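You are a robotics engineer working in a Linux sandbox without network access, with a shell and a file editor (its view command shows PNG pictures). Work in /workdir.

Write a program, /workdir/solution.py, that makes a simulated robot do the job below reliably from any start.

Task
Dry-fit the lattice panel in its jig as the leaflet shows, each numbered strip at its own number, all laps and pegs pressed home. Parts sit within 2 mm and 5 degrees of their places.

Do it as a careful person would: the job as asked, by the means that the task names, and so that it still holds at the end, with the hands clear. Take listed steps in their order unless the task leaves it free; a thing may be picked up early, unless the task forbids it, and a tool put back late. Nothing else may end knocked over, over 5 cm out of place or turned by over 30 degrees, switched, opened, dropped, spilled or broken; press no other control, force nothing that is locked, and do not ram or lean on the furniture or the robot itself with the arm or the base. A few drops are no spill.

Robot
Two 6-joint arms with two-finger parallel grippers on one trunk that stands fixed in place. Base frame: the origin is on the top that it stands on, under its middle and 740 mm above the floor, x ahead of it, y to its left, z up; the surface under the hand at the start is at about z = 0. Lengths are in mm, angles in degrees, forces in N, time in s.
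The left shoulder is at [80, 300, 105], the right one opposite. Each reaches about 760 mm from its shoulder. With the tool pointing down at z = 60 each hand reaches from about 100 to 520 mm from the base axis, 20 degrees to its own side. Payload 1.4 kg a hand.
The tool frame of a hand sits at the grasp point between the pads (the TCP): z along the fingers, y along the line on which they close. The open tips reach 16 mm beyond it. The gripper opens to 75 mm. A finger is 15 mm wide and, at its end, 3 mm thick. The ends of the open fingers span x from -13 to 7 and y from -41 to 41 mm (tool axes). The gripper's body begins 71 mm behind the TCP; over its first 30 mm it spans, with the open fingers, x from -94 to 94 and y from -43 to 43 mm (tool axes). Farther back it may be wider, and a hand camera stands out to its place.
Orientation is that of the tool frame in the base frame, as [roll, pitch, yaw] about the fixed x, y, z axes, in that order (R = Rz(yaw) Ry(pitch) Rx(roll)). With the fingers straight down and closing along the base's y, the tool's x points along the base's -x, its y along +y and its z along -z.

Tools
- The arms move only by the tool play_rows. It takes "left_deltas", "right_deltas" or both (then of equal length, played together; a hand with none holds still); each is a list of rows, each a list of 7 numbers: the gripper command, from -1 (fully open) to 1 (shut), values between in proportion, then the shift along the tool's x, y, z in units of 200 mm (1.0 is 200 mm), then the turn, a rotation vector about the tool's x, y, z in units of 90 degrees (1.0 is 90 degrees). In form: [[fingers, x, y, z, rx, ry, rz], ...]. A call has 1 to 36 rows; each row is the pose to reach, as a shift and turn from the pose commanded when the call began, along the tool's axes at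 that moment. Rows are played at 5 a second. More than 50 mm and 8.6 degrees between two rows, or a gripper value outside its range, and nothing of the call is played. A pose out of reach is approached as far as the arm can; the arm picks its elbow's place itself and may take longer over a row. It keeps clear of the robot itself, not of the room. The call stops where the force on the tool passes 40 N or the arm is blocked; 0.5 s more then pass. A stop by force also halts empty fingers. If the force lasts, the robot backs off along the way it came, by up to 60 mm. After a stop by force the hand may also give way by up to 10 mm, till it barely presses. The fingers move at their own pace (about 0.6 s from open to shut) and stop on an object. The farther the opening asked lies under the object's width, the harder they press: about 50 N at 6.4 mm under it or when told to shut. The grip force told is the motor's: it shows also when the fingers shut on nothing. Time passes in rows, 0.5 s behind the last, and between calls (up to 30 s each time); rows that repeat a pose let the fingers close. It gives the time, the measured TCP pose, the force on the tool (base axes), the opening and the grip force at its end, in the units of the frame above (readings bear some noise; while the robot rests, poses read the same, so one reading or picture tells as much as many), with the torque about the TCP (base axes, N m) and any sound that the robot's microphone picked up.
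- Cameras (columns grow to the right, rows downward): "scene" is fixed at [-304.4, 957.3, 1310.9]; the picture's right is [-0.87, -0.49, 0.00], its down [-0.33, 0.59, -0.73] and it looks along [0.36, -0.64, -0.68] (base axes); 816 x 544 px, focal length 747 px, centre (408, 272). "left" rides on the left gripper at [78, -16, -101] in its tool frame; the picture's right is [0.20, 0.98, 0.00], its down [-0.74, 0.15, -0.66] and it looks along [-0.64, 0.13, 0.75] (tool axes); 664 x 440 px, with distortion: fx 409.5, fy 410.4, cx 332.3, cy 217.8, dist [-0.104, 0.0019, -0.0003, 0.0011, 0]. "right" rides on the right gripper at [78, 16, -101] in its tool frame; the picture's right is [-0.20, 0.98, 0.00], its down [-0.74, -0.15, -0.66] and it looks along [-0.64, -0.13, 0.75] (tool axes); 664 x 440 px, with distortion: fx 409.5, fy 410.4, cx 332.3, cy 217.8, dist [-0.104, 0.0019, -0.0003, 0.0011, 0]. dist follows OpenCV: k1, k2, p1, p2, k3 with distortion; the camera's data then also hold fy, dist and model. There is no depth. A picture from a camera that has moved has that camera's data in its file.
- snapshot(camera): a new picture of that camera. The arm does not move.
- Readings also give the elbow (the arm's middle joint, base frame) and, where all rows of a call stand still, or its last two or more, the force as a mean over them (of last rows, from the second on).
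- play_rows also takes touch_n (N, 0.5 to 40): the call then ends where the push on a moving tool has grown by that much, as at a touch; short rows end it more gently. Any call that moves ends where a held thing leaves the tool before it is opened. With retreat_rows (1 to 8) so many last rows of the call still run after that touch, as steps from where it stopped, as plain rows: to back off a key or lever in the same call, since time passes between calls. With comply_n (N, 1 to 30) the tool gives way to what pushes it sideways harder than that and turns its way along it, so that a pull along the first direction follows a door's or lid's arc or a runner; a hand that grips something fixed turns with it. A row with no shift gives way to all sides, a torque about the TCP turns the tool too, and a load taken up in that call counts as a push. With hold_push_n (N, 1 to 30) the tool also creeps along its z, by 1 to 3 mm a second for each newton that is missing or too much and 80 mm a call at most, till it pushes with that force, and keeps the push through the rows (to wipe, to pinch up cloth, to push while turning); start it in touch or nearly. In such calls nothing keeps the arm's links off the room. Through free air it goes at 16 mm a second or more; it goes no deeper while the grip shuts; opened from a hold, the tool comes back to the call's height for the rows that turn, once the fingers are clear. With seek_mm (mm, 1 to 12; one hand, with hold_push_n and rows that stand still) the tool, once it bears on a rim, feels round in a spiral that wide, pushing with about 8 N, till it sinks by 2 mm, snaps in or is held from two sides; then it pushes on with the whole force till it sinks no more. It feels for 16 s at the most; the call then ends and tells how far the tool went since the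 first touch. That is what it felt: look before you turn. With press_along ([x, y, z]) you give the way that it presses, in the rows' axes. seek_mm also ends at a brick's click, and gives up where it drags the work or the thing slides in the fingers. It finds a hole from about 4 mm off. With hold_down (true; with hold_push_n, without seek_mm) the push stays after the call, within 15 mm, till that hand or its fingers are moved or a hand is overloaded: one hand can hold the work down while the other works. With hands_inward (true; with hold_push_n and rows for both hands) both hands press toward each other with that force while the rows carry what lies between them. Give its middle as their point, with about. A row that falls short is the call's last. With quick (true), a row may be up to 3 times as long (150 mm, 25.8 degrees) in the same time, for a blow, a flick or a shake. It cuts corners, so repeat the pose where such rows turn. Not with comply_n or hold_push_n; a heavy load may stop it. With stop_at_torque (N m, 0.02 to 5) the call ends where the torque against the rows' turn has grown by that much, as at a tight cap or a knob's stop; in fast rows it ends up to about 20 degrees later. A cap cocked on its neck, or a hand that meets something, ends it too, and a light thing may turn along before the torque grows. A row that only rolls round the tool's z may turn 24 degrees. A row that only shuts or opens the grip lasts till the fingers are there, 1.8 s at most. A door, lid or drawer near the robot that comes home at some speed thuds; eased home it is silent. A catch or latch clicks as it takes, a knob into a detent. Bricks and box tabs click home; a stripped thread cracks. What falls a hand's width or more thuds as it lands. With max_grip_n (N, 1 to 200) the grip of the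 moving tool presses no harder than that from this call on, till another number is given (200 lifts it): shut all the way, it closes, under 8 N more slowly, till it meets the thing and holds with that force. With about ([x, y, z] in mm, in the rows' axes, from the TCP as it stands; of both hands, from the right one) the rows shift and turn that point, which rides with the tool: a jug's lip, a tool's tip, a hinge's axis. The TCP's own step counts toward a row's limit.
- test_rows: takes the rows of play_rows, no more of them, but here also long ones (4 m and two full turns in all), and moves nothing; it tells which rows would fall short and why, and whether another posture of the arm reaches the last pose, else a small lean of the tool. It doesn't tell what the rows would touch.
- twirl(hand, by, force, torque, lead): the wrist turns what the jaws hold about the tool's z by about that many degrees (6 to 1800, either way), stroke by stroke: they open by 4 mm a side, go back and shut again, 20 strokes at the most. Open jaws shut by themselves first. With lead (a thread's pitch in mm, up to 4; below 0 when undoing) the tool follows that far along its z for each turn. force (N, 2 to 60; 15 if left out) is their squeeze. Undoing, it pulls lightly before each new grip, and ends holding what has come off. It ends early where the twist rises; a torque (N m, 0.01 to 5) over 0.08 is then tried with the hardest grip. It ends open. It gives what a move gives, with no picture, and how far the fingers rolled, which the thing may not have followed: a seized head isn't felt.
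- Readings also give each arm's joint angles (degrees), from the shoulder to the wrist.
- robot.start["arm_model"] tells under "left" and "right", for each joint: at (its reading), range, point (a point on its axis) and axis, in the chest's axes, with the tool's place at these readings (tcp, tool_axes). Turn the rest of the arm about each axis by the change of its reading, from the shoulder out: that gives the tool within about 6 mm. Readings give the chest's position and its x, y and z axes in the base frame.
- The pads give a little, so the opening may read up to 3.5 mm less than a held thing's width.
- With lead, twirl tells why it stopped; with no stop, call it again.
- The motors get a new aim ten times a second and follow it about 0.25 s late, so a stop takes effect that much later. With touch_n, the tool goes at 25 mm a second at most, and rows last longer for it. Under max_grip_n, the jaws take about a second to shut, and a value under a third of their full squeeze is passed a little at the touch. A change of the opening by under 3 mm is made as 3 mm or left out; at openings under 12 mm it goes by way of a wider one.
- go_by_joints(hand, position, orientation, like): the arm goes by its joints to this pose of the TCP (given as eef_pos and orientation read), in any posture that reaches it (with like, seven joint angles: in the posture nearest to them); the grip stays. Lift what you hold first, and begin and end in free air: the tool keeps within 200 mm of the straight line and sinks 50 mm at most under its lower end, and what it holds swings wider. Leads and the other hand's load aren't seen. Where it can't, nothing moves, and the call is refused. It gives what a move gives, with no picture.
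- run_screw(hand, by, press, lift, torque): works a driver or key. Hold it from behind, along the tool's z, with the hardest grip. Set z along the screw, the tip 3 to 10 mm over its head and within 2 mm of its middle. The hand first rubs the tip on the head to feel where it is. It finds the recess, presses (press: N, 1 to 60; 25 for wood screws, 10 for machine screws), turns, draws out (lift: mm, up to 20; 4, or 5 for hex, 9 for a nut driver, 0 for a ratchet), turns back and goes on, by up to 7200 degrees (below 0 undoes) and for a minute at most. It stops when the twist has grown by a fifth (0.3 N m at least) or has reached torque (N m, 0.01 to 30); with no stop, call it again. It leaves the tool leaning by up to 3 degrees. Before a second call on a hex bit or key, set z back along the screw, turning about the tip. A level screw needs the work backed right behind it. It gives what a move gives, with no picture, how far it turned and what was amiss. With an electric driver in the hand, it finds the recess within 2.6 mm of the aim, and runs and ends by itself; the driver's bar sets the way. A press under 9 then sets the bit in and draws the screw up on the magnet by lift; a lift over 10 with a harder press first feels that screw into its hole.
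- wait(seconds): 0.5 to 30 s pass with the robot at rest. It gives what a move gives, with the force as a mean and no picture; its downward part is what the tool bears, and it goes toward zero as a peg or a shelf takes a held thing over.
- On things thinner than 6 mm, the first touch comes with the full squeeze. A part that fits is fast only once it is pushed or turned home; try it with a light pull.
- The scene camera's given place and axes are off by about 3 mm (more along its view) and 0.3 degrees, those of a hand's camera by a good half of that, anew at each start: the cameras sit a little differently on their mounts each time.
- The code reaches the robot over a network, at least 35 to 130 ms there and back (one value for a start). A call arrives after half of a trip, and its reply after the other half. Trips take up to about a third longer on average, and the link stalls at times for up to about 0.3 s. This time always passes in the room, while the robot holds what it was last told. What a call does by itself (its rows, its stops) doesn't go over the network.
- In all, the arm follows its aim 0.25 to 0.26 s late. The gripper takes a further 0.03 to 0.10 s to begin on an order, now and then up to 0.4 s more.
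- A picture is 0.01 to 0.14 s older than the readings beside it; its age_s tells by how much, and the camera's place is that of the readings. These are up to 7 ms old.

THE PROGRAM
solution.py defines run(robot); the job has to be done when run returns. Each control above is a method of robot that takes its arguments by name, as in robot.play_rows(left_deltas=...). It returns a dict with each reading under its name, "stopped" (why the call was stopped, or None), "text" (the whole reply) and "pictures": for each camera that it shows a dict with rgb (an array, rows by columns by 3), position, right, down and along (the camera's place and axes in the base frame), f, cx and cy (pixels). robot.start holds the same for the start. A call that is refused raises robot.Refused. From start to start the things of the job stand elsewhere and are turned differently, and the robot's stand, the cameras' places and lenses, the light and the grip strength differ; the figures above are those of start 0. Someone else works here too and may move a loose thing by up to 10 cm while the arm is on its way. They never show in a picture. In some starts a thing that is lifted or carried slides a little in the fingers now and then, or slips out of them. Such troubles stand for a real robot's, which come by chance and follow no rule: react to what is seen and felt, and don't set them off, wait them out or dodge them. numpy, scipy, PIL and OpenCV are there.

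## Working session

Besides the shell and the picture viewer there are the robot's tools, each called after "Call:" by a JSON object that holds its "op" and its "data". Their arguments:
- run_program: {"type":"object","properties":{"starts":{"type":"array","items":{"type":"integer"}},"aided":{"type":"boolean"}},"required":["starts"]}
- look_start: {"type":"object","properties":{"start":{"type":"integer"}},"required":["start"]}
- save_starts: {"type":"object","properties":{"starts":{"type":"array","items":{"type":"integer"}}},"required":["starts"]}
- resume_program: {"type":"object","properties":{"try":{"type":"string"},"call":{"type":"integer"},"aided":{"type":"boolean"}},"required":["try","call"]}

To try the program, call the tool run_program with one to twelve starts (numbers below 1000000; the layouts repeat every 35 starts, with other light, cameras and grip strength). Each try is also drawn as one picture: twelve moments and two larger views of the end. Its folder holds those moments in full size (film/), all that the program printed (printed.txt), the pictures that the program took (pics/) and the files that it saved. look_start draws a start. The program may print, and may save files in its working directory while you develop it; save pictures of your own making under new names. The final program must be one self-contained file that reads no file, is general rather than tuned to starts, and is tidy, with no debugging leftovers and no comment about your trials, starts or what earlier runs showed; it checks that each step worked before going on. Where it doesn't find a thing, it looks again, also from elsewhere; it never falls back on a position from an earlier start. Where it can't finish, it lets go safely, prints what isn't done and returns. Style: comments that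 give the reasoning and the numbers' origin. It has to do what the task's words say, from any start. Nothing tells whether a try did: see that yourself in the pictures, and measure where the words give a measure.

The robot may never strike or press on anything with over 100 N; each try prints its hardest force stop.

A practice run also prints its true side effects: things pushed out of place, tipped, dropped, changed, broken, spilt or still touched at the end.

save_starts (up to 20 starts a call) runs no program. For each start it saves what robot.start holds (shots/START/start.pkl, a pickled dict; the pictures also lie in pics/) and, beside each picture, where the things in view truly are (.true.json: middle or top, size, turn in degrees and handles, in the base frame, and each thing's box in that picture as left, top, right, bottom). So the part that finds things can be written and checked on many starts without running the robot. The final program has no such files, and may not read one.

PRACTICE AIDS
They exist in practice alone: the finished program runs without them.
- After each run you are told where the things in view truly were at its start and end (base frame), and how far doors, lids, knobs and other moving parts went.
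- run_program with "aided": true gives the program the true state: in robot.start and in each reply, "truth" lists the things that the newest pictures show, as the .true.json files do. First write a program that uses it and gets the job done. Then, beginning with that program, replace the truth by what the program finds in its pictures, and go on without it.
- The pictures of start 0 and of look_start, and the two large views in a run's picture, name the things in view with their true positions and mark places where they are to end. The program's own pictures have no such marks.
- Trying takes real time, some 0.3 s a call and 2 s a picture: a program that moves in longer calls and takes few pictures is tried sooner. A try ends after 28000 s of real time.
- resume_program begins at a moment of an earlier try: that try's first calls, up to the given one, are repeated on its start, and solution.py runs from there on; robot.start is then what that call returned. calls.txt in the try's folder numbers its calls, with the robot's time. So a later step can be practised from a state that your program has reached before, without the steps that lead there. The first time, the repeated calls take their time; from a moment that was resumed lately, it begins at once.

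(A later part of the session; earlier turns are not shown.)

```bash
cd /workdir && mkdir -p tmp/src_ctx13 && cp src/*.py tmp/src_ctx13/ && wc -l src/*.py && cat dev/final.sh dev/build.sh && ls runs | tail -12
```

```text
    85 src/a_geometry.py
   266 src/b_things.py
   233 src/c_vision.py
   405 src/d_arm.py
   369 src/e_finding.py
   206 src/f_planning.py
   400 src/g_workshop.py
   325 src/h_handling.py
   475 src/j_job.py
  2764 total
#!/bin/bash
# builds the final solution.py (dev hooks stripped); optional arg = output path
cd /workdir; out=${1:-solution.py}
cat src/[a-z]_*.py | grep -Ev '^\s*(trace|note|checkpoint)\(|# dev$' | python3 -c "
import sys,re
s=sys.stdin.read(); s=re.sub(r'\n{4,}','\n\n\n',s).rstrip()+'\n'; open('$out','w').write(s)"
python3 -m py_compile $out && rm -rf __pycache__ tmp/__pycache__
awk 'length>100{print FILENAME": "FNR": "length}' $out; wc -l $out
#!/bin/bash
# usage: dev/build.sh [dev files to append]  -> solution.py
cd /workdir; cat src/[a-z]_*.py "$@" > solution.py; python3 -m py_compile solution.py && rm -rf __pycache__
044_start2
044_start3
044_start4
044_start5
044_start7
044_start8
045_start10
045_start12
045_start13
045_start14
045_start15
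045_start9
```

```bash
cd /workdir && cat src/a_geometry.py src/b_things.py src/c_vision.py
```

```text
"""Dry-fits the lattice panel in the leaflet's order: stiles, rails, pegs, cross and long strips.

The joints of the kit have under a millimetre of play, while the arms' readings are off by
centimetres at the fingertips. So a model of the kit is laid on every picture: the jig tells where
the camera truly is, which calibrates the arm, and wood that the model doesn't explain is a loose
part. The last millimetre is left to touch. The joints are soft, so aiming them beside the tool
makes a known force, and each part is rubbed about under a light push until it drops in.

Lengths are in mm, angles in degrees, forces in N. The world frame is the jig's: its origin lies
on the bench under the jig's middle, y runs along the stiles toward number 1, and z is up. Sizes
and colours were measured in the cameras' pictures, friction and stiffness in the arms' readings.
"Costs" only rank choices; 1 is about as awkward as a hand that leans by 20 degrees.
"""
import itertools

import cv2
import numpy as np
from scipy.ndimage import maximum_filter1d
from scipy.spatial import ConvexHull
from scipy.spatial.transform import Rotation

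# ------------------------------------------------------------------------------------------------
# Poses (4 x 4 matrices; all helpers also take stacks of them)
# ------------------------------------------------------------------------------------------------

X, Y, Z = range(3)
norm = np.linalg.norm


def unit(vectors):
    return vectors / norm(vectors, axis=-1, keepdims=True)


def pose(place=(0, 0, 0), axes=np.eye(3)):
    place = np.asarray(place, float)
    T = np.zeros(np.broadcast_shapes(place.shape[:-1], np.shape(axes)[:-2]) + (4, 4))
    T[..., :3, :3], T[..., :3, 3], T[..., 3, 3] = axes, place, 1
    return T


def shift(x=0, y=0, z=0):
    return pose(np.stack(np.broadcast_arrays(x, y, z), -1))


def up(T, height):
    return shift(z=height) @ T


def turn(axis, degrees):
    """A rotation about X, Y or Z."""
    c, s = np.cos(np.radians(degrees)), np.sin(np.radians(degrees))
    i, j = (axis + 1) % 3, (axis + 2) % 3
    T = np.zeros(np.shape(c) + (4, 4))
    T[..., i, i], T[..., i, j], T[..., j, i], T[..., j, j] = c, -s, s, c
    T[..., axis, axis] = T[..., 3, 3] = 1
    return T


def inv(T):
    axes = np.swapaxes(T[..., :3, :3], -1, -2)
    return pose(-(axes @ T[..., :3, 3:])[..., 0], axes)


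def apply(T, points):
    """Maps points (N x 3) by a pose, or by each pose of a stack."""
    moved = np.asarray(points, float) @ np.swapaxes(T[..., :3, :3], -1, -2)
    return moved + (T[:3, 3] if T.ndim == 2 else T[..., None, :3, 3])


def twist(x):
    """The pose of a shift x[:3] and a rotation vector x[3:]."""
    x = np.asarray(x, float)
    axes = Rotation.from_rotvec(np.radians(x[..., 3:]).reshape(-1, 3)).as_matrix()
    return pose(x[..., :3], axes.reshape(x.shape[:-1] + (3, 3)))


def untwist(T):
    vector = Rotation.from_matrix(T[..., :3, :3].reshape(-1, 3, 3)).as_rotvec(degrees=True)
    return np.concatenate([T[..., :3, 3], vector.reshape(T.shape[:-2] + (3,))], -1)


def variances(*deviations):
    return np.diag(np.square(deviations, dtype=float))


# ------------------------------------------------------------------------------------------------
# The kit and the room. All sizes were measured in pictures from the robot's cameras.
# ------------------------------------------------------------------------------------------------

BENCH, PINE, PLY, WOOD, DOWEL, INK, STEEL, HOLE, BLACK, PAPER = range(10)
COLOURS = np.array([(100, 104, 102), (178, 152, 88), (182, 165, 128), (135, 90, 68),
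                    (160, 120, 82), (100, 84, 40), (125, 125, 112), (45, 30, 24), (50, 50, 48),
                    (170, 170, 160)], float)

PITCH = 36        # of the lattice
TALLY = 3.7       # from one tally bar to the next, on the jig and on the strips
FLOOR = 12        # the jig's floor
FENCE = 18        # top of its fences
POCKET = (83.5, 173.5)               # half the room between the fences, along x and y
BENCH_AREA = (-395, 425, -600, 600)  # x from and to, y from and to


class Shape:
    """Convex pieces to draw, points on their edges to measure, and blocks to keep clear of."""

    def __init__(self):
        self.pieces, self.blocks = [], []
        self.corners = np.zeros((0, 3))
        self.edges = np.zeros((0, 7))  # point, direction, material if it outlines a flat mark

    def hull(self, corners, material):
        corners = np.asarray(corners, float)
        planes = np.unique(ConvexHull(corners).equations.round(6), axis=0)
        self.pieces.append((corners, planes, material))
        self.corners = np.vstack([self.corners, corners])

    def line(self, a, b, step=3.1, mark=-1):
        a, b = np.array(a, float), np.array(b, float)
        count = max(1, round(norm(b - a) / step))
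        rows = [np.r_[a + (b - a) * (k + .5) / count, (b - a) / norm(b - a), mark]
                for k in range(count)]
        self.edges = np.vstack([self.edges, rows])

    def loft(self, rings, material, step=3.1):
        """A convex piece through polygons of equally many corners."""
        self.hull(np.vstack(rings), material)
        for ring in rings:
            for a, b in zip(ring, np.roll(ring, 1, 0)):
                self.line(a, b, step)
        for lower, upper in zip(rings, rings[1:]):
            for a, b in zip(lower, upper):
                self.line(a, b, step)

    def box(self, xs, ys, zs, material, step=3.1):
        outline = [(xs[0], ys[0]), (xs[1], ys[0]), (xs[1], ys[1]), (xs[0], ys[1])]
        self.loft([[(x, y, z) for x, y in outline] for z in zs], material, step)

    def disc(self, x, y, z, radius, material, facing=1):
        rim = circle(radius, z)[::facing] + (x, y, 0)
        for a, b in zip(rim, np.roll(rim, 1, 0)):
            self.line(b, a, mark=material)

    def edges_at(self, T):
        return np.c_[apply(T, self.edges[:, :3]), self.edges[:, 3:6] @ T[:3, :3].T,
                     self.edges[:, 6]]

    def moved(self, T):
        shape = Shape()
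        for corners, _, material in self.pieces:
            shape.hull(apply(T, corners), material)
        shape.edges = self.edges_at(T)
        return shape


def circle(radius, z):
    angles = np.radians(np.arange(0, 360, 30))
    return np.c_[radius * 1.02 * np.cos(angles), radius * 1.02 * np.sin(angles), np.full(12, z)]


def lands(half, cuts, width):
    """The stretches of -half..half that are left between cuts of that width."""
    ends = [-half] + [cut + side * width / 2 for cut in cuts for side in (-1, 1)] + [half]
    return list(zip(ends[::2], ends[1::2]))


def block(xs, ys, zs):
    """An obstacle: pose of its middle, half sizes, and a radius that it is blown up by."""
    return pose(np.mean([xs, ys, zs], 1)), np.ptp([xs, ys, zs], axis=1) / 2, 0


def capsule(a, b, radius):
    a, b = np.array(a, float), np.array(b, float)
    axes = np.linalg.svd((b - a)[None])[2].T
    return pose((a + b) / 2, axes), np.array([norm(b - a) / 2, 0, 0]), radius


def blocks_of(things):
    """The obstacles that some things make; a thing is a pair of a shape and its pose."""
    return [(T @ frame, half, radius)
            for shape, T in things for frame, half, radius in shape.blocks]


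def floor_at(z):
    return block((-2000, 2000), (-2000, 2000), (-200, z))


NUMBER_Y = {n: (4 - n) * PITCH for n in range(1, 8)}
CROSS_SLOTS = [shift(25 + 41 * k, 290, 7) @ turn(Z, 90) for k in range(-3, 4)]
LONG_SLOTS = [shift(170 + 19 * k, 0, 7) @ turn(Z, 90) for k in (-1, 1)]
# A strip that falls back into its slot may also come to rest on one edge, leaning by 21 degrees.
IN_SLOT = np.array([pose(), *(shift(0, side, 1.1) @ turn(X, 21 * side) for side in (-1, 1))])
PEG_SLOTS = [shift(25 + 45 * k, 405, 5) for k in (-1.5, -.5, .5, 1.5)]
CORNERS = [shift(x, y, FLOOR) for y in (-157, 157) for x in (67, -67)]


def jig_shape():
    """A plywood base with four fences, their screws, and the tallies that number the places."""
    shape = Shape()
    base = (-111.5, 111.5), (-189.5, 189.5), (0, FLOOR)
    shape.box(*base, PLY, 6)
    shape.blocks.append(block(*base))
    for side in (-1, 1):
        for axis, outer, half in ((X, 109.5, 187.5), (Y, 187.5, POCKET[X])):
            inner = POCKET[axis]  # with a lead-in chamfer, 1.6 wide and 2.1 high
            profile = np.array([(inner, FLOOR), (outer, FLOOR), (outer, FENCE),
                                (inner + 1.6, FENCE), (inner, FENCE - 2.1)]) * (side, 1)
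            shape.loft([np.insert(profile, 1 - axis, end, 1) for end in (-half, half)], PINE, 5)
            spans = [(side * inner, side * outer), (-half, half)][::1 - 2 * axis]
            shape.blocks.append(block(*spans, (FLOOR, FENCE)))
        for y in (-165.2, 165.2):
            shape.disc(side * 97.5, y, FENCE, 3.6, STEEL)
        for number, place in NUMBER_Y.items():
            for y in place + TALLY * (np.arange(number) - (number - 1) / 2):
                shape.line((side * 87, y, FENCE), (side * 92, y, FENCE), 2.5, INK)
    return shape


def rack_shape(slots, half_x, half_y, half_slot):
    """A board of 12 mm with slots along y, 7.5 wide and 5 deep."""
    shape = Shape()
    x, y = np.mean(slots, 0)[:2, 3]
    xs = (x - half_x, x + half_x)
    shape.box(xs, (y - half_y, y + half_y), (0, 7), PINE, 6)
    shape.blocks.append(block(xs, (y - half_y, y + half_y), (0, 12)))
    for a, b in lands(half_x, [slot[0, 3] - x for slot in slots], 7.5):
        shape.box((x + a, x + b), (y - half_slot, y + half_slot), (7, 12), PINE, 6)
    for side in (-1, 1):
        shape.box(xs, (y + side * half_slot, y + side * half_y), (7, 12), PINE, 6)
    return shape


def peg_block_shape():
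    shape = Shape()
    spans = (-65, 115), (389, 421), (0, 16)
    shape.box(*spans, PINE, 4)
    shape.blocks.append(block(*spans))
    return shape


def leaflet_shape():
    """The leaflet leans back behind the long strips. It only hides things and is in the way."""
    shape = Shape()
    shape.hull([(x, y, z) for x, z in ((212, 0), (390, 260), (425, 260), (425, 0))
                for y in (-220, 220)], PAPER)
    face = shift(215) @ turn(Y, 36) @ shift(60, 0, 150)
    shape.blocks.append((face, np.array([60, 218, 155]), 0))
    return shape


def room_shape():
    """What else an arm could reach."""
    shape = Shape()
    far = (-2000, 2000)
    shape.blocks = [block((428, 900), far, far),                # the wall behind the leaflet
                    block(far, (-1200, -608), far),             # the wall beside the loose parts
                    block((-220, 430), (625, 1500), (0, 50)),   # the kit on the next table
                    block((200, 430), (690, 1500), (0, 260))]   # and its leaflet
    return shape


def frame_shape(half, shoulder, notches, lap):
    """A stile or rail: 32 x 16, notches 7 deep on its +y side, a half lap at each end."""
    shape = Shape()
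    shape.box((-shoulder, shoulder), (-16, 9), (0, 16), WOOD)
    for xs in lands(shoulder, notches, 7.2):
        shape.box(xs, (9, 16), (0, 16), WOOD)
    for side in (-1, 1):
        shape.box((side * shoulder, side * half), (-16, 16), lap, WOOD)
        for z, facing in zip(lap, (-1, 1)):
            shape.disc(side * (half - 16), 0, z, 4.1, HOLE, facing)
    return shape


def strip_shape(half, notches, back, teeth):
    """A strip of 6 x 18 on edge: unbroken over the heights of back, notched over those of teeth."""
    shape = Shape()
    shape.box((-half, half), (-3, 3), back, WOOD)
    for xs in lands(half, notches, 6.8):
        shape.box(xs, (-3, 3), teeth, WOOD)
    return shape


def peg_shape():
    shape = Shape()
    shape.loft([circle(2.8, 0), circle(4, 1.5), circle(4, 33.5), circle(2.8, 35)], DOWEL)
    return shape


class Kind:
    """A kind of part. Its frame lies under its middle, with x along its length.

    holds: where along x the fingers find unbroken sides; depth: how far down they may reach
    before a rack or fence is in the way; alike: the turns that leave the part as it was; firm: the
    push that brings it home.
    """

    def __init__(self, name, count, shape, holds, depth, alike, firm=12):
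        self.name, self.count, self.shape = name, count, shape
        self.holds, self.depth, self.alike, self.firm = holds, depth, alike, firm
        self.length, self.width, self.height = np.ptp(shape.corners, axis=0)
        self.weight = 5.5e-6 * self.length * self.width * self.height  # hardwood, less the notches
        shape.blocks.append(block(*zip(shape.corners.min(0), shape.corners.max(0))))
        self.upright, self.origin = self, pose()
        self.flips = (0, 180) if len(alike) == 1 else (0,)  # the ways round that differ

    def apart(self, A, B):
        """How far the part's corners move, at the most, between two poses."""
        moves = apply(A @ self.alike, self.shape.corners) - apply(B, self.shape.corners)
        return norm(moves, axis=2).max(1).min()

    def span(self, held):
        """The part's size between the fingers, for a tool pose on it."""
        return self.length if abs(held[X, Y]) > .7 else self.width

    def toppled(self, tumble, hold, depth, alike=(0,)):
        """The same part as it may lie after a fall; origin is where its upright frame is then."""
        corners = apply(tumble, self.shape.corners)
        low, high = corners.min(0), corners.max(0)
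        origin = shift(*-(low + high)[:2] / 2, -low[2]) @ tumble
        kind = Kind(self.name, self.count, self.shape.moved(origin), (-hold, hold), depth,
                    turn(Z, alike))
        kind.upright, kind.origin = self, origin
        return kind


SEVEN, TWO = sorted(NUMBER_Y.values()), (-PITCH / 2, PITCH / 2)
STILE = Kind('stile', 2, frame_shape(173, 140.6, SEVEN, (0, 8)),
             (-90, -54, -18, 18, 54, 90), 8, turn(Z, [0]))
RAIL = Kind('rail', 2, frame_shape(83, 50.4, TWO, (8, 16)), (-36, 0, 36), 8, turn(Z, [0]))
PEG = Kind('peg', 4, peg_shape(), (0,), 14, turn(Z, np.arange(0, 360, 10)), firm=27)
CROSS = Kind('cross strip', 7, strip_shape(57.5, TWO, (0, 8.7), (8.7, 18)),
             (-34, -5, 0, 5, 34), 10.5, turn(Z, [0, 180]))
LONG = Kind('long strip', 2, strip_shape(147.5, SEVEN, (9.3, 18), (0, 9.3)),
            (-90, -54, -18, 18, 54, 90), 10.5, turn(Z, [0, 180]))
KINDS = (STILE, RAIL, PEG, CROSS, LONG)
# Toppled parts are taken off their middles, which leaves room for the other hand.
LYING_PEG = PEG.toppled(turn(Y, 90), 11, 7, (0, 180))
STANCES = [*KINDS, LYING_PEG,
           *(kind.toppled(turn(X, roll), hold, 10)
             for kind, hold in ((STILE, 54), (RAIL, 36)) for roll in (90, 180, 270)),
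           *(kind.toppled(turn(X, roll), hold, depth, alike)
             for kind, hold in ((CROSS, 34), (LONG, 54))
             for roll, depth, alike in ((90, 5, (0,)), (180, 10.5, (0, 180))))]
SLOTS = {CROSS: CROSS_SLOTS, LONG: LONG_SLOTS, PEG: PEG_SLOTS}

FIXTURE = [(shape, pose()) for shape in (
    jig_shape(), rack_shape(CROSS_SLOTS, 140, 66, 59.5), rack_shape(LONG_SLOTS, 30, 162, 149.5),
    peg_block_shape())]
LEAFLET, ROOM = (leaflet_shape(), pose()), (room_shape(), pose())


# ------------------------------------------------------------------------------------------------
# Pictures: casting rays at the model, and fitting its edges to those in a picture.
# A "thing" is a pair (shape, pose); "xy" is a ray's direction in the camera's axes, at z = 1.
# ------------------------------------------------------------------------------------------------

LUMA = np.array([.299, .587, .114])
# Brightness and two colour differences; those are weighted up as wood differs mainly in hue.
YCC = np.array([LUMA, 3 * ((1, 0, 0) - LUMA), 2 * ((0, 0, 1) - LUMA)])
TONES = COLOURS @ YCC.T
RANDOM = np.random.default_rng(0)


class View:
    """One picture. told: the camera's pose as reported; camera: its best known world pose."""

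    def __init__(self, picture):
        self.rgb = picture['rgb'].astype('f4')
        self.ycc = cv2.transform(self.rgb, YCC)
        self.f = picture['f']
        self.size = np.array(self.rgb.shape[1::-1])
        self.matrix = np.array([[self.f, 0, picture['cx']],
                                [0, picture.get('fy', self.f), picture['cy']], [0, 0, 1]])
        self.dist = np.array(picture.get('dist', np.zeros(5)), float)
        axes = np.array([picture['right'], picture['down'], picture['along']]).T
        self.told = self.camera = pose(picture['position'], Rotation.from_matrix(axes).as_matrix())
        self.hand = []  # the gripper and what it holds, where they show in the picture
        soft = np.log(cv2.GaussianBlur(self.rgb, (0, 0), .7) + 4)
        self.hue = soft[..., :2] - soft[..., 1:]  # log of red / green and of green / blue
        self.grey = np.zeros(2)                   # the hue that the grey bench has here

    def pixel(self, xy):
        """Column and row of rays, by OpenCV's lens model."""
        x, y = xy[..., 0], xy[..., 1]
        k1, k2, p1, p2 = self.dist[:4]
        r2 = np.minimum(x * x + y * y, 2.5)  # the polynomial folds back far outside the picture
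        radial = 1 + k1 * r2 + k2 * r2 * r2
        bent = np.stack([x * radial + 2 * p1 * x * y + p2 * (r2 + 2 * x * x),
                         y * radial + 2 * p2 * x * y + p1 * (r2 + 2 * y * y)], -1)
        return bent * self.matrix.diagonal()[:2] + self.matrix[:2, 2]

    def inside(self, xy, border=3):
        pixel = self.pixel(xy)
        return ((pixel >= border) & (pixel <= self.size - 1 - border)).all(-1)

    def project(self, points):
        local = apply(inv(self.camera), points)
        return local[..., :2] / np.maximum(local[..., 2:], 1), local[..., 2]

    def grid(self, step):
        """The rays of every step-th pixel, as rows by columns."""
        pixels = np.stack(np.meshgrid(*(np.arange(0., n, step) for n in self.size)), -1)
        rays = cv2.undistortPoints(pixels.reshape(-1, 1, 2), self.matrix, self.dist)
        return rays.reshape(pixels.shape)

    def sample(self, image, xy):
        """The image's values along rays that are given as rows by columns."""
        return cv2.remap(image, self.pixel(xy).astype('f4'), None, cv2.INTER_CUBIC,
                         borderMode=cv2.BORDER_REPLICATE)

    def redness(self):
        """About 0.28 on the parts, 0.16 on the pegs, and under 0.09 on jig, racks and bench."""
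        return ((self.hue - self.grey) @ (1, -.35)).astype('f4')

    def yellowness(self):
        """About 0.35 on pine, 0.15 on plywood, and 0 on the bench."""
        return ((self.hue - self.grey) @ (-.35, 1)).astype('f4')

    def on_plane(self, xy, z):
        rays = np.c_[xy, np.ones(len(xy))] @ self.camera[:3, :3].T
        return self.camera[:3, 3] + rays * (z - self.camera[2, 3]) / np.minimum(rays[:, 2:], -1e-3)


def cast(camera, things, xy, shrink=0.):
    """For each ray: depth, material, how far the face points up, and which thing it meets."""
    rays = np.c_[xy, np.ones(len(xy))]
    depth = -(camera[2, 3] + shrink) / np.minimum(rays @ camera[2, :3], -1e-3)
    material, facing, which = np.full(len(xy), BENCH), np.ones(len(xy)), np.full(len(xy), -1)
    world = inv(camera)

    def near(corners, x, y):
        if corners[:, 2].max() < 5:
            return np.zeros(0, int)
        spots = corners[:, :2] / np.maximum(corners[:, 2:], 1)
        low, high = spots.min(0), spots.max(0)
        return np.flatnonzero((x >= low[0]) & (x <= high[0]) & (y >= low[1]) & (y <= high[1]))

    for number, (shape, T) in enumerate(things):
        M = world @ T
        subset = near(apply(M, shape.corners), rays[:, 0], rays[:, 1])
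        if not len(subset):
            continue
        eye, x, y, local = inv(M)[:3, 3], rays[subset, 0], rays[subset, 1], rays[subset] @ M[:3, :3]
        for corners, planes, stuff in shape.pieces:
            j = near(apply(M, corners), x, y)
            if not len(j):
                continue
            slope = planes[:, :3] @ local[j].T
            slope[np.abs(slope) < 1e-9] = 1e-9
            t = -(planes[:, :3] @ eye + planes[:, 3] + shrink)[:, None] / slope
            entries = np.where(slope < 0, t, -1e9)
            entry, leave = entries.max(0), np.where(slope > 0, t, 1e9).min(0)
            hit = (entry < leave) & (entry > 0) & (entry < depth[subset[j]])
            i = subset[j[hit]]
            depth[i], material[i], which[i] = entry[hit], stuff, number
            facing[i] = planes[entries[:, hit].argmax(0), :3] @ T[2, :3]
    return depth, material, facing, which


def heights_of(things, points):
    """How high the things reach over some points."""
    far = 1e6
    xy = points.reshape(-1, 3)[:, :2] * (1, -1) / far
    return far - cast(shift(z=far) @ turn(X, 180), things, xy)[0]


class Edges:
    """The points on a group's edges that should show, with the colour step across each."""

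    def __init__(self, view, group, others, limit=900):
        camera, things = view.camera, group + others
        rows = np.vstack([shape.edges_at(T) for shape, T in group])
        xy, depth = view.project(rows[:, :3])
        along = rows[:, 3:6] @ camera[:3, :3]
        along = along[:, :2] - xy * along[:, 2:]
        keep = np.flatnonzero((depth > 30) & view.inside(xy, 4) & (norm(along, axis=1) > .25))
        keep = keep[cast(camera, things, xy[keep], .15)[0] > depth[keep]]
        rows, xy, depth, along = rows[keep], xy[keep], depth[keep], along[keep]
        along /= norm(along, axis=1, keepdims=True)
        across = along[:, ::-1] * (-1, 1)

        # Paint the model at four spots across the edge. Light comes from above, so upright faces
        # are about half as bright. Only a clear step with nothing else close to it is of use.
        spots = xy[:, None] + np.array([-2.6, -.7, .7, 2.6])[:, None] / view.f * across[:, None]
        behind, material, facing, _ = (a.reshape(-1, 4)
                                       for a in cast(camera, things, spots.reshape(-1, 2)))
        tone = TONES[material] * (.48 + .52 * facing.clip(0, 1))[..., None]
        mark = rows[:, 6].astype(int)
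        tone[mark >= 0, :2] = TONES[mark[mark >= 0], None]
        steps = np.diff(tone, axis=1) / ((tone[:, 1:, :1] + tone[:, :-1, :1]) / 2 + 10)
        size = norm(steps, axis=2)
        keep = np.flatnonzero((size[:, 1] > .3) & (size[:, ::2].max(1, initial=0) < .2)
                              & (behind.min(1, initial=1e9) > depth - 12))
        if len(keep) > limit:
            keep = keep[np.linspace(0, len(keep) - 1, limit).astype(int)]
        self.view, self.count = view, len(keep)
        self.points, self.xy, self.depth = rows[keep, :3], xy[keep], depth[keep]
        self.along, self.across = along[keep], across[keep]
        self.step, self.thin = steps[keep, 1], mark[keep] == INK

    def jacobian(self, frame):
        """Pixels that each point moves across its edge for a twist of the group about frame."""
        gradient = np.c_[self.across, -(self.across * self.xy).sum(1)]
        gradient = gradient * (self.view.f / self.depth[:, None]) @ self.view.camera[:3, :3].T
        gradient = gradient @ frame[:3, :3]
        return np.c_[gradient, np.radians(np.cross(apply(inv(frame), self.points), gradient))]

    def search(self, reach):
        """For each point, the four best fitting steps within reach: score and offset (pixels)."""
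        view = self.view
        offsets = np.arange(-reach - 3, reach + 4)
        rays = self.xy[:, None] + offsets[:, None] * self.across[:, None] / view.f
        line = sum(view.sample(view.ycc, rays + t * self.along[:, None] / view.f)
                   for t in (-1, 0, 1)) / 3
        change = line[:, 4:] - line[:, :-4]  # the cameras blur colour more than brightness
        change[..., 0] = line[:, 3:-1, 0] - line[:, 1:-3, 0]
        change[self.thin] = ((line[:, 4:] + line[:, :-4]) / 2 - line[:, 2:-2])[self.thin]
        level = np.maximum(line[:, 3:-1, 0] + line[:, 1:-3, 0], 0) / 2 + 10
        wanted = self.step.copy()
        wanted[self.thin, 1:] = 0
        wanted /= norm(wanted, axis=1, keepdims=True) + 1e-9
        response = np.einsum('nkc,nc->nk', change, wanted)
        agreement = (response / (norm(change, axis=2) + .1)).clip(0, 1) ** 3
        strength = (response / level - .04) / (.3 * norm(self.step, axis=1, keepdims=True))
        a, b, c = response[:, :-2], response[:, 1:-1], response[:, 2:]
        score = ((b >= a) & (b > c) & view.inside(rays[:, 3:-3], 2)) * \
            (strength.clip(0, 1) * agreement)[:, 1:-1]
        offset = offsets[3:-3] + ((c - a) / (2 * np.maximum(2 * b - a - c, 1e-4))).clip(-.5, .5)
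        best = np.argsort(-score, axis=1)[:, :4]
        return np.take_along_axis(score, best, 1), np.take_along_axis(offset, best, 1)


class Fit:
    """The twist x about frame that lays a rigid group of things on the picture.

    prior: the covariance that x has beforehand. information: what the picture tells about x.
    share: how many of the count edge points were found, from 0 to about 0.85.
    """

    def __init__(self, view, group, others, frame, prior):
        self.x, self.information, self.share, self.count = np.zeros(6), np.zeros((6, 6)), 0., 0
        self.move = pose()
        for first in (True, False, False):
            edges = Edges(view, [(shape, self.move @ T) for shape, T in group], others)
            if edges.count < 8:
                self.share = self.count = 0
                return
            self.improve(edges, edges.jacobian(frame @ twist(self.x)), prior, first)
            self.move = frame @ twist(self.x) @ inv(frame)

    def improve(self, edges, J, prior, first):
        """Least squares, in which an edge counts the less the farther (pixels) it is off."""
        spread = np.percentile(np.sqrt(np.einsum('ni,ij,nj->n', J, prior, J)), 80)
        reach = int(np.clip(2.5 * spread, 4, 70)) if first else 4
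        score, offset = edges.search(reach)
        guesses, widths = np.zeros((1, 6)), (1.5, 1, .7, .7)
        if reach > 4:
            # Notches and tallies repeat, so the nearest edge may be the wrong one: draw many
            # twists from the prior, and follow up those that bring most points near an edge.
            guesses = RANDOM.multivariate_normal(np.zeros(6), prior, 80 * reach)
            guesses[0] = 0
            bins = np.arange(-reach - 8, reach + 9)
            nearness = (score[..., None] * np.exp(-(offset[..., None] - bins) ** 2 / 18)).max(1)
            index = (np.rint(guesses @ J.T).astype(int) - bins[0]).clip(0, len(bins) - 1)
            guesses = guesses[np.argsort(-nearness[np.arange(len(J)), index].sum(1))[:24]]
            widths = (4, 3, 3, 2, 2, 1.5, 1.5, 1, 1, .7)
        # Neighbouring points err alike: all together count as 40 at most, of 0.5 pixels each.
        noise, firmness = .25 * max(1, edges.count / 40), np.linalg.inv(prior)
        for width in widths:
            misses = offset - (guesses @ J.T)[..., None]
            weights = score * np.exp(-misses ** 2 / (2 * width ** 2))
            best = weights.argmax(2)[..., None]
            weights, misses = (np.take_along_axis(a, best, 2)[..., 0] for a in (weights, misses))
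            information = (J.T * weights[:, None]) @ J / noise
            pull = (weights * misses) @ J / noise - (self.x + guesses) @ firmness
            guesses = guesses + np.linalg.solve(information + firmness, pull[..., None])[..., 0]
        unlikely = np.einsum('hi,ij,hj->h', self.x + guesses, firmness, self.x + guesses)
        best = np.argmax(weights.sum(1) - 2 * noise * unlikely)
        self.x = untwist(twist(self.x) @ twist(guesses[best]))
        self.edges, self.weights = edges, weights[best]  # dev
        self.information = information[best]
        self.share, self.count = weights[best].mean(), edges.count
```

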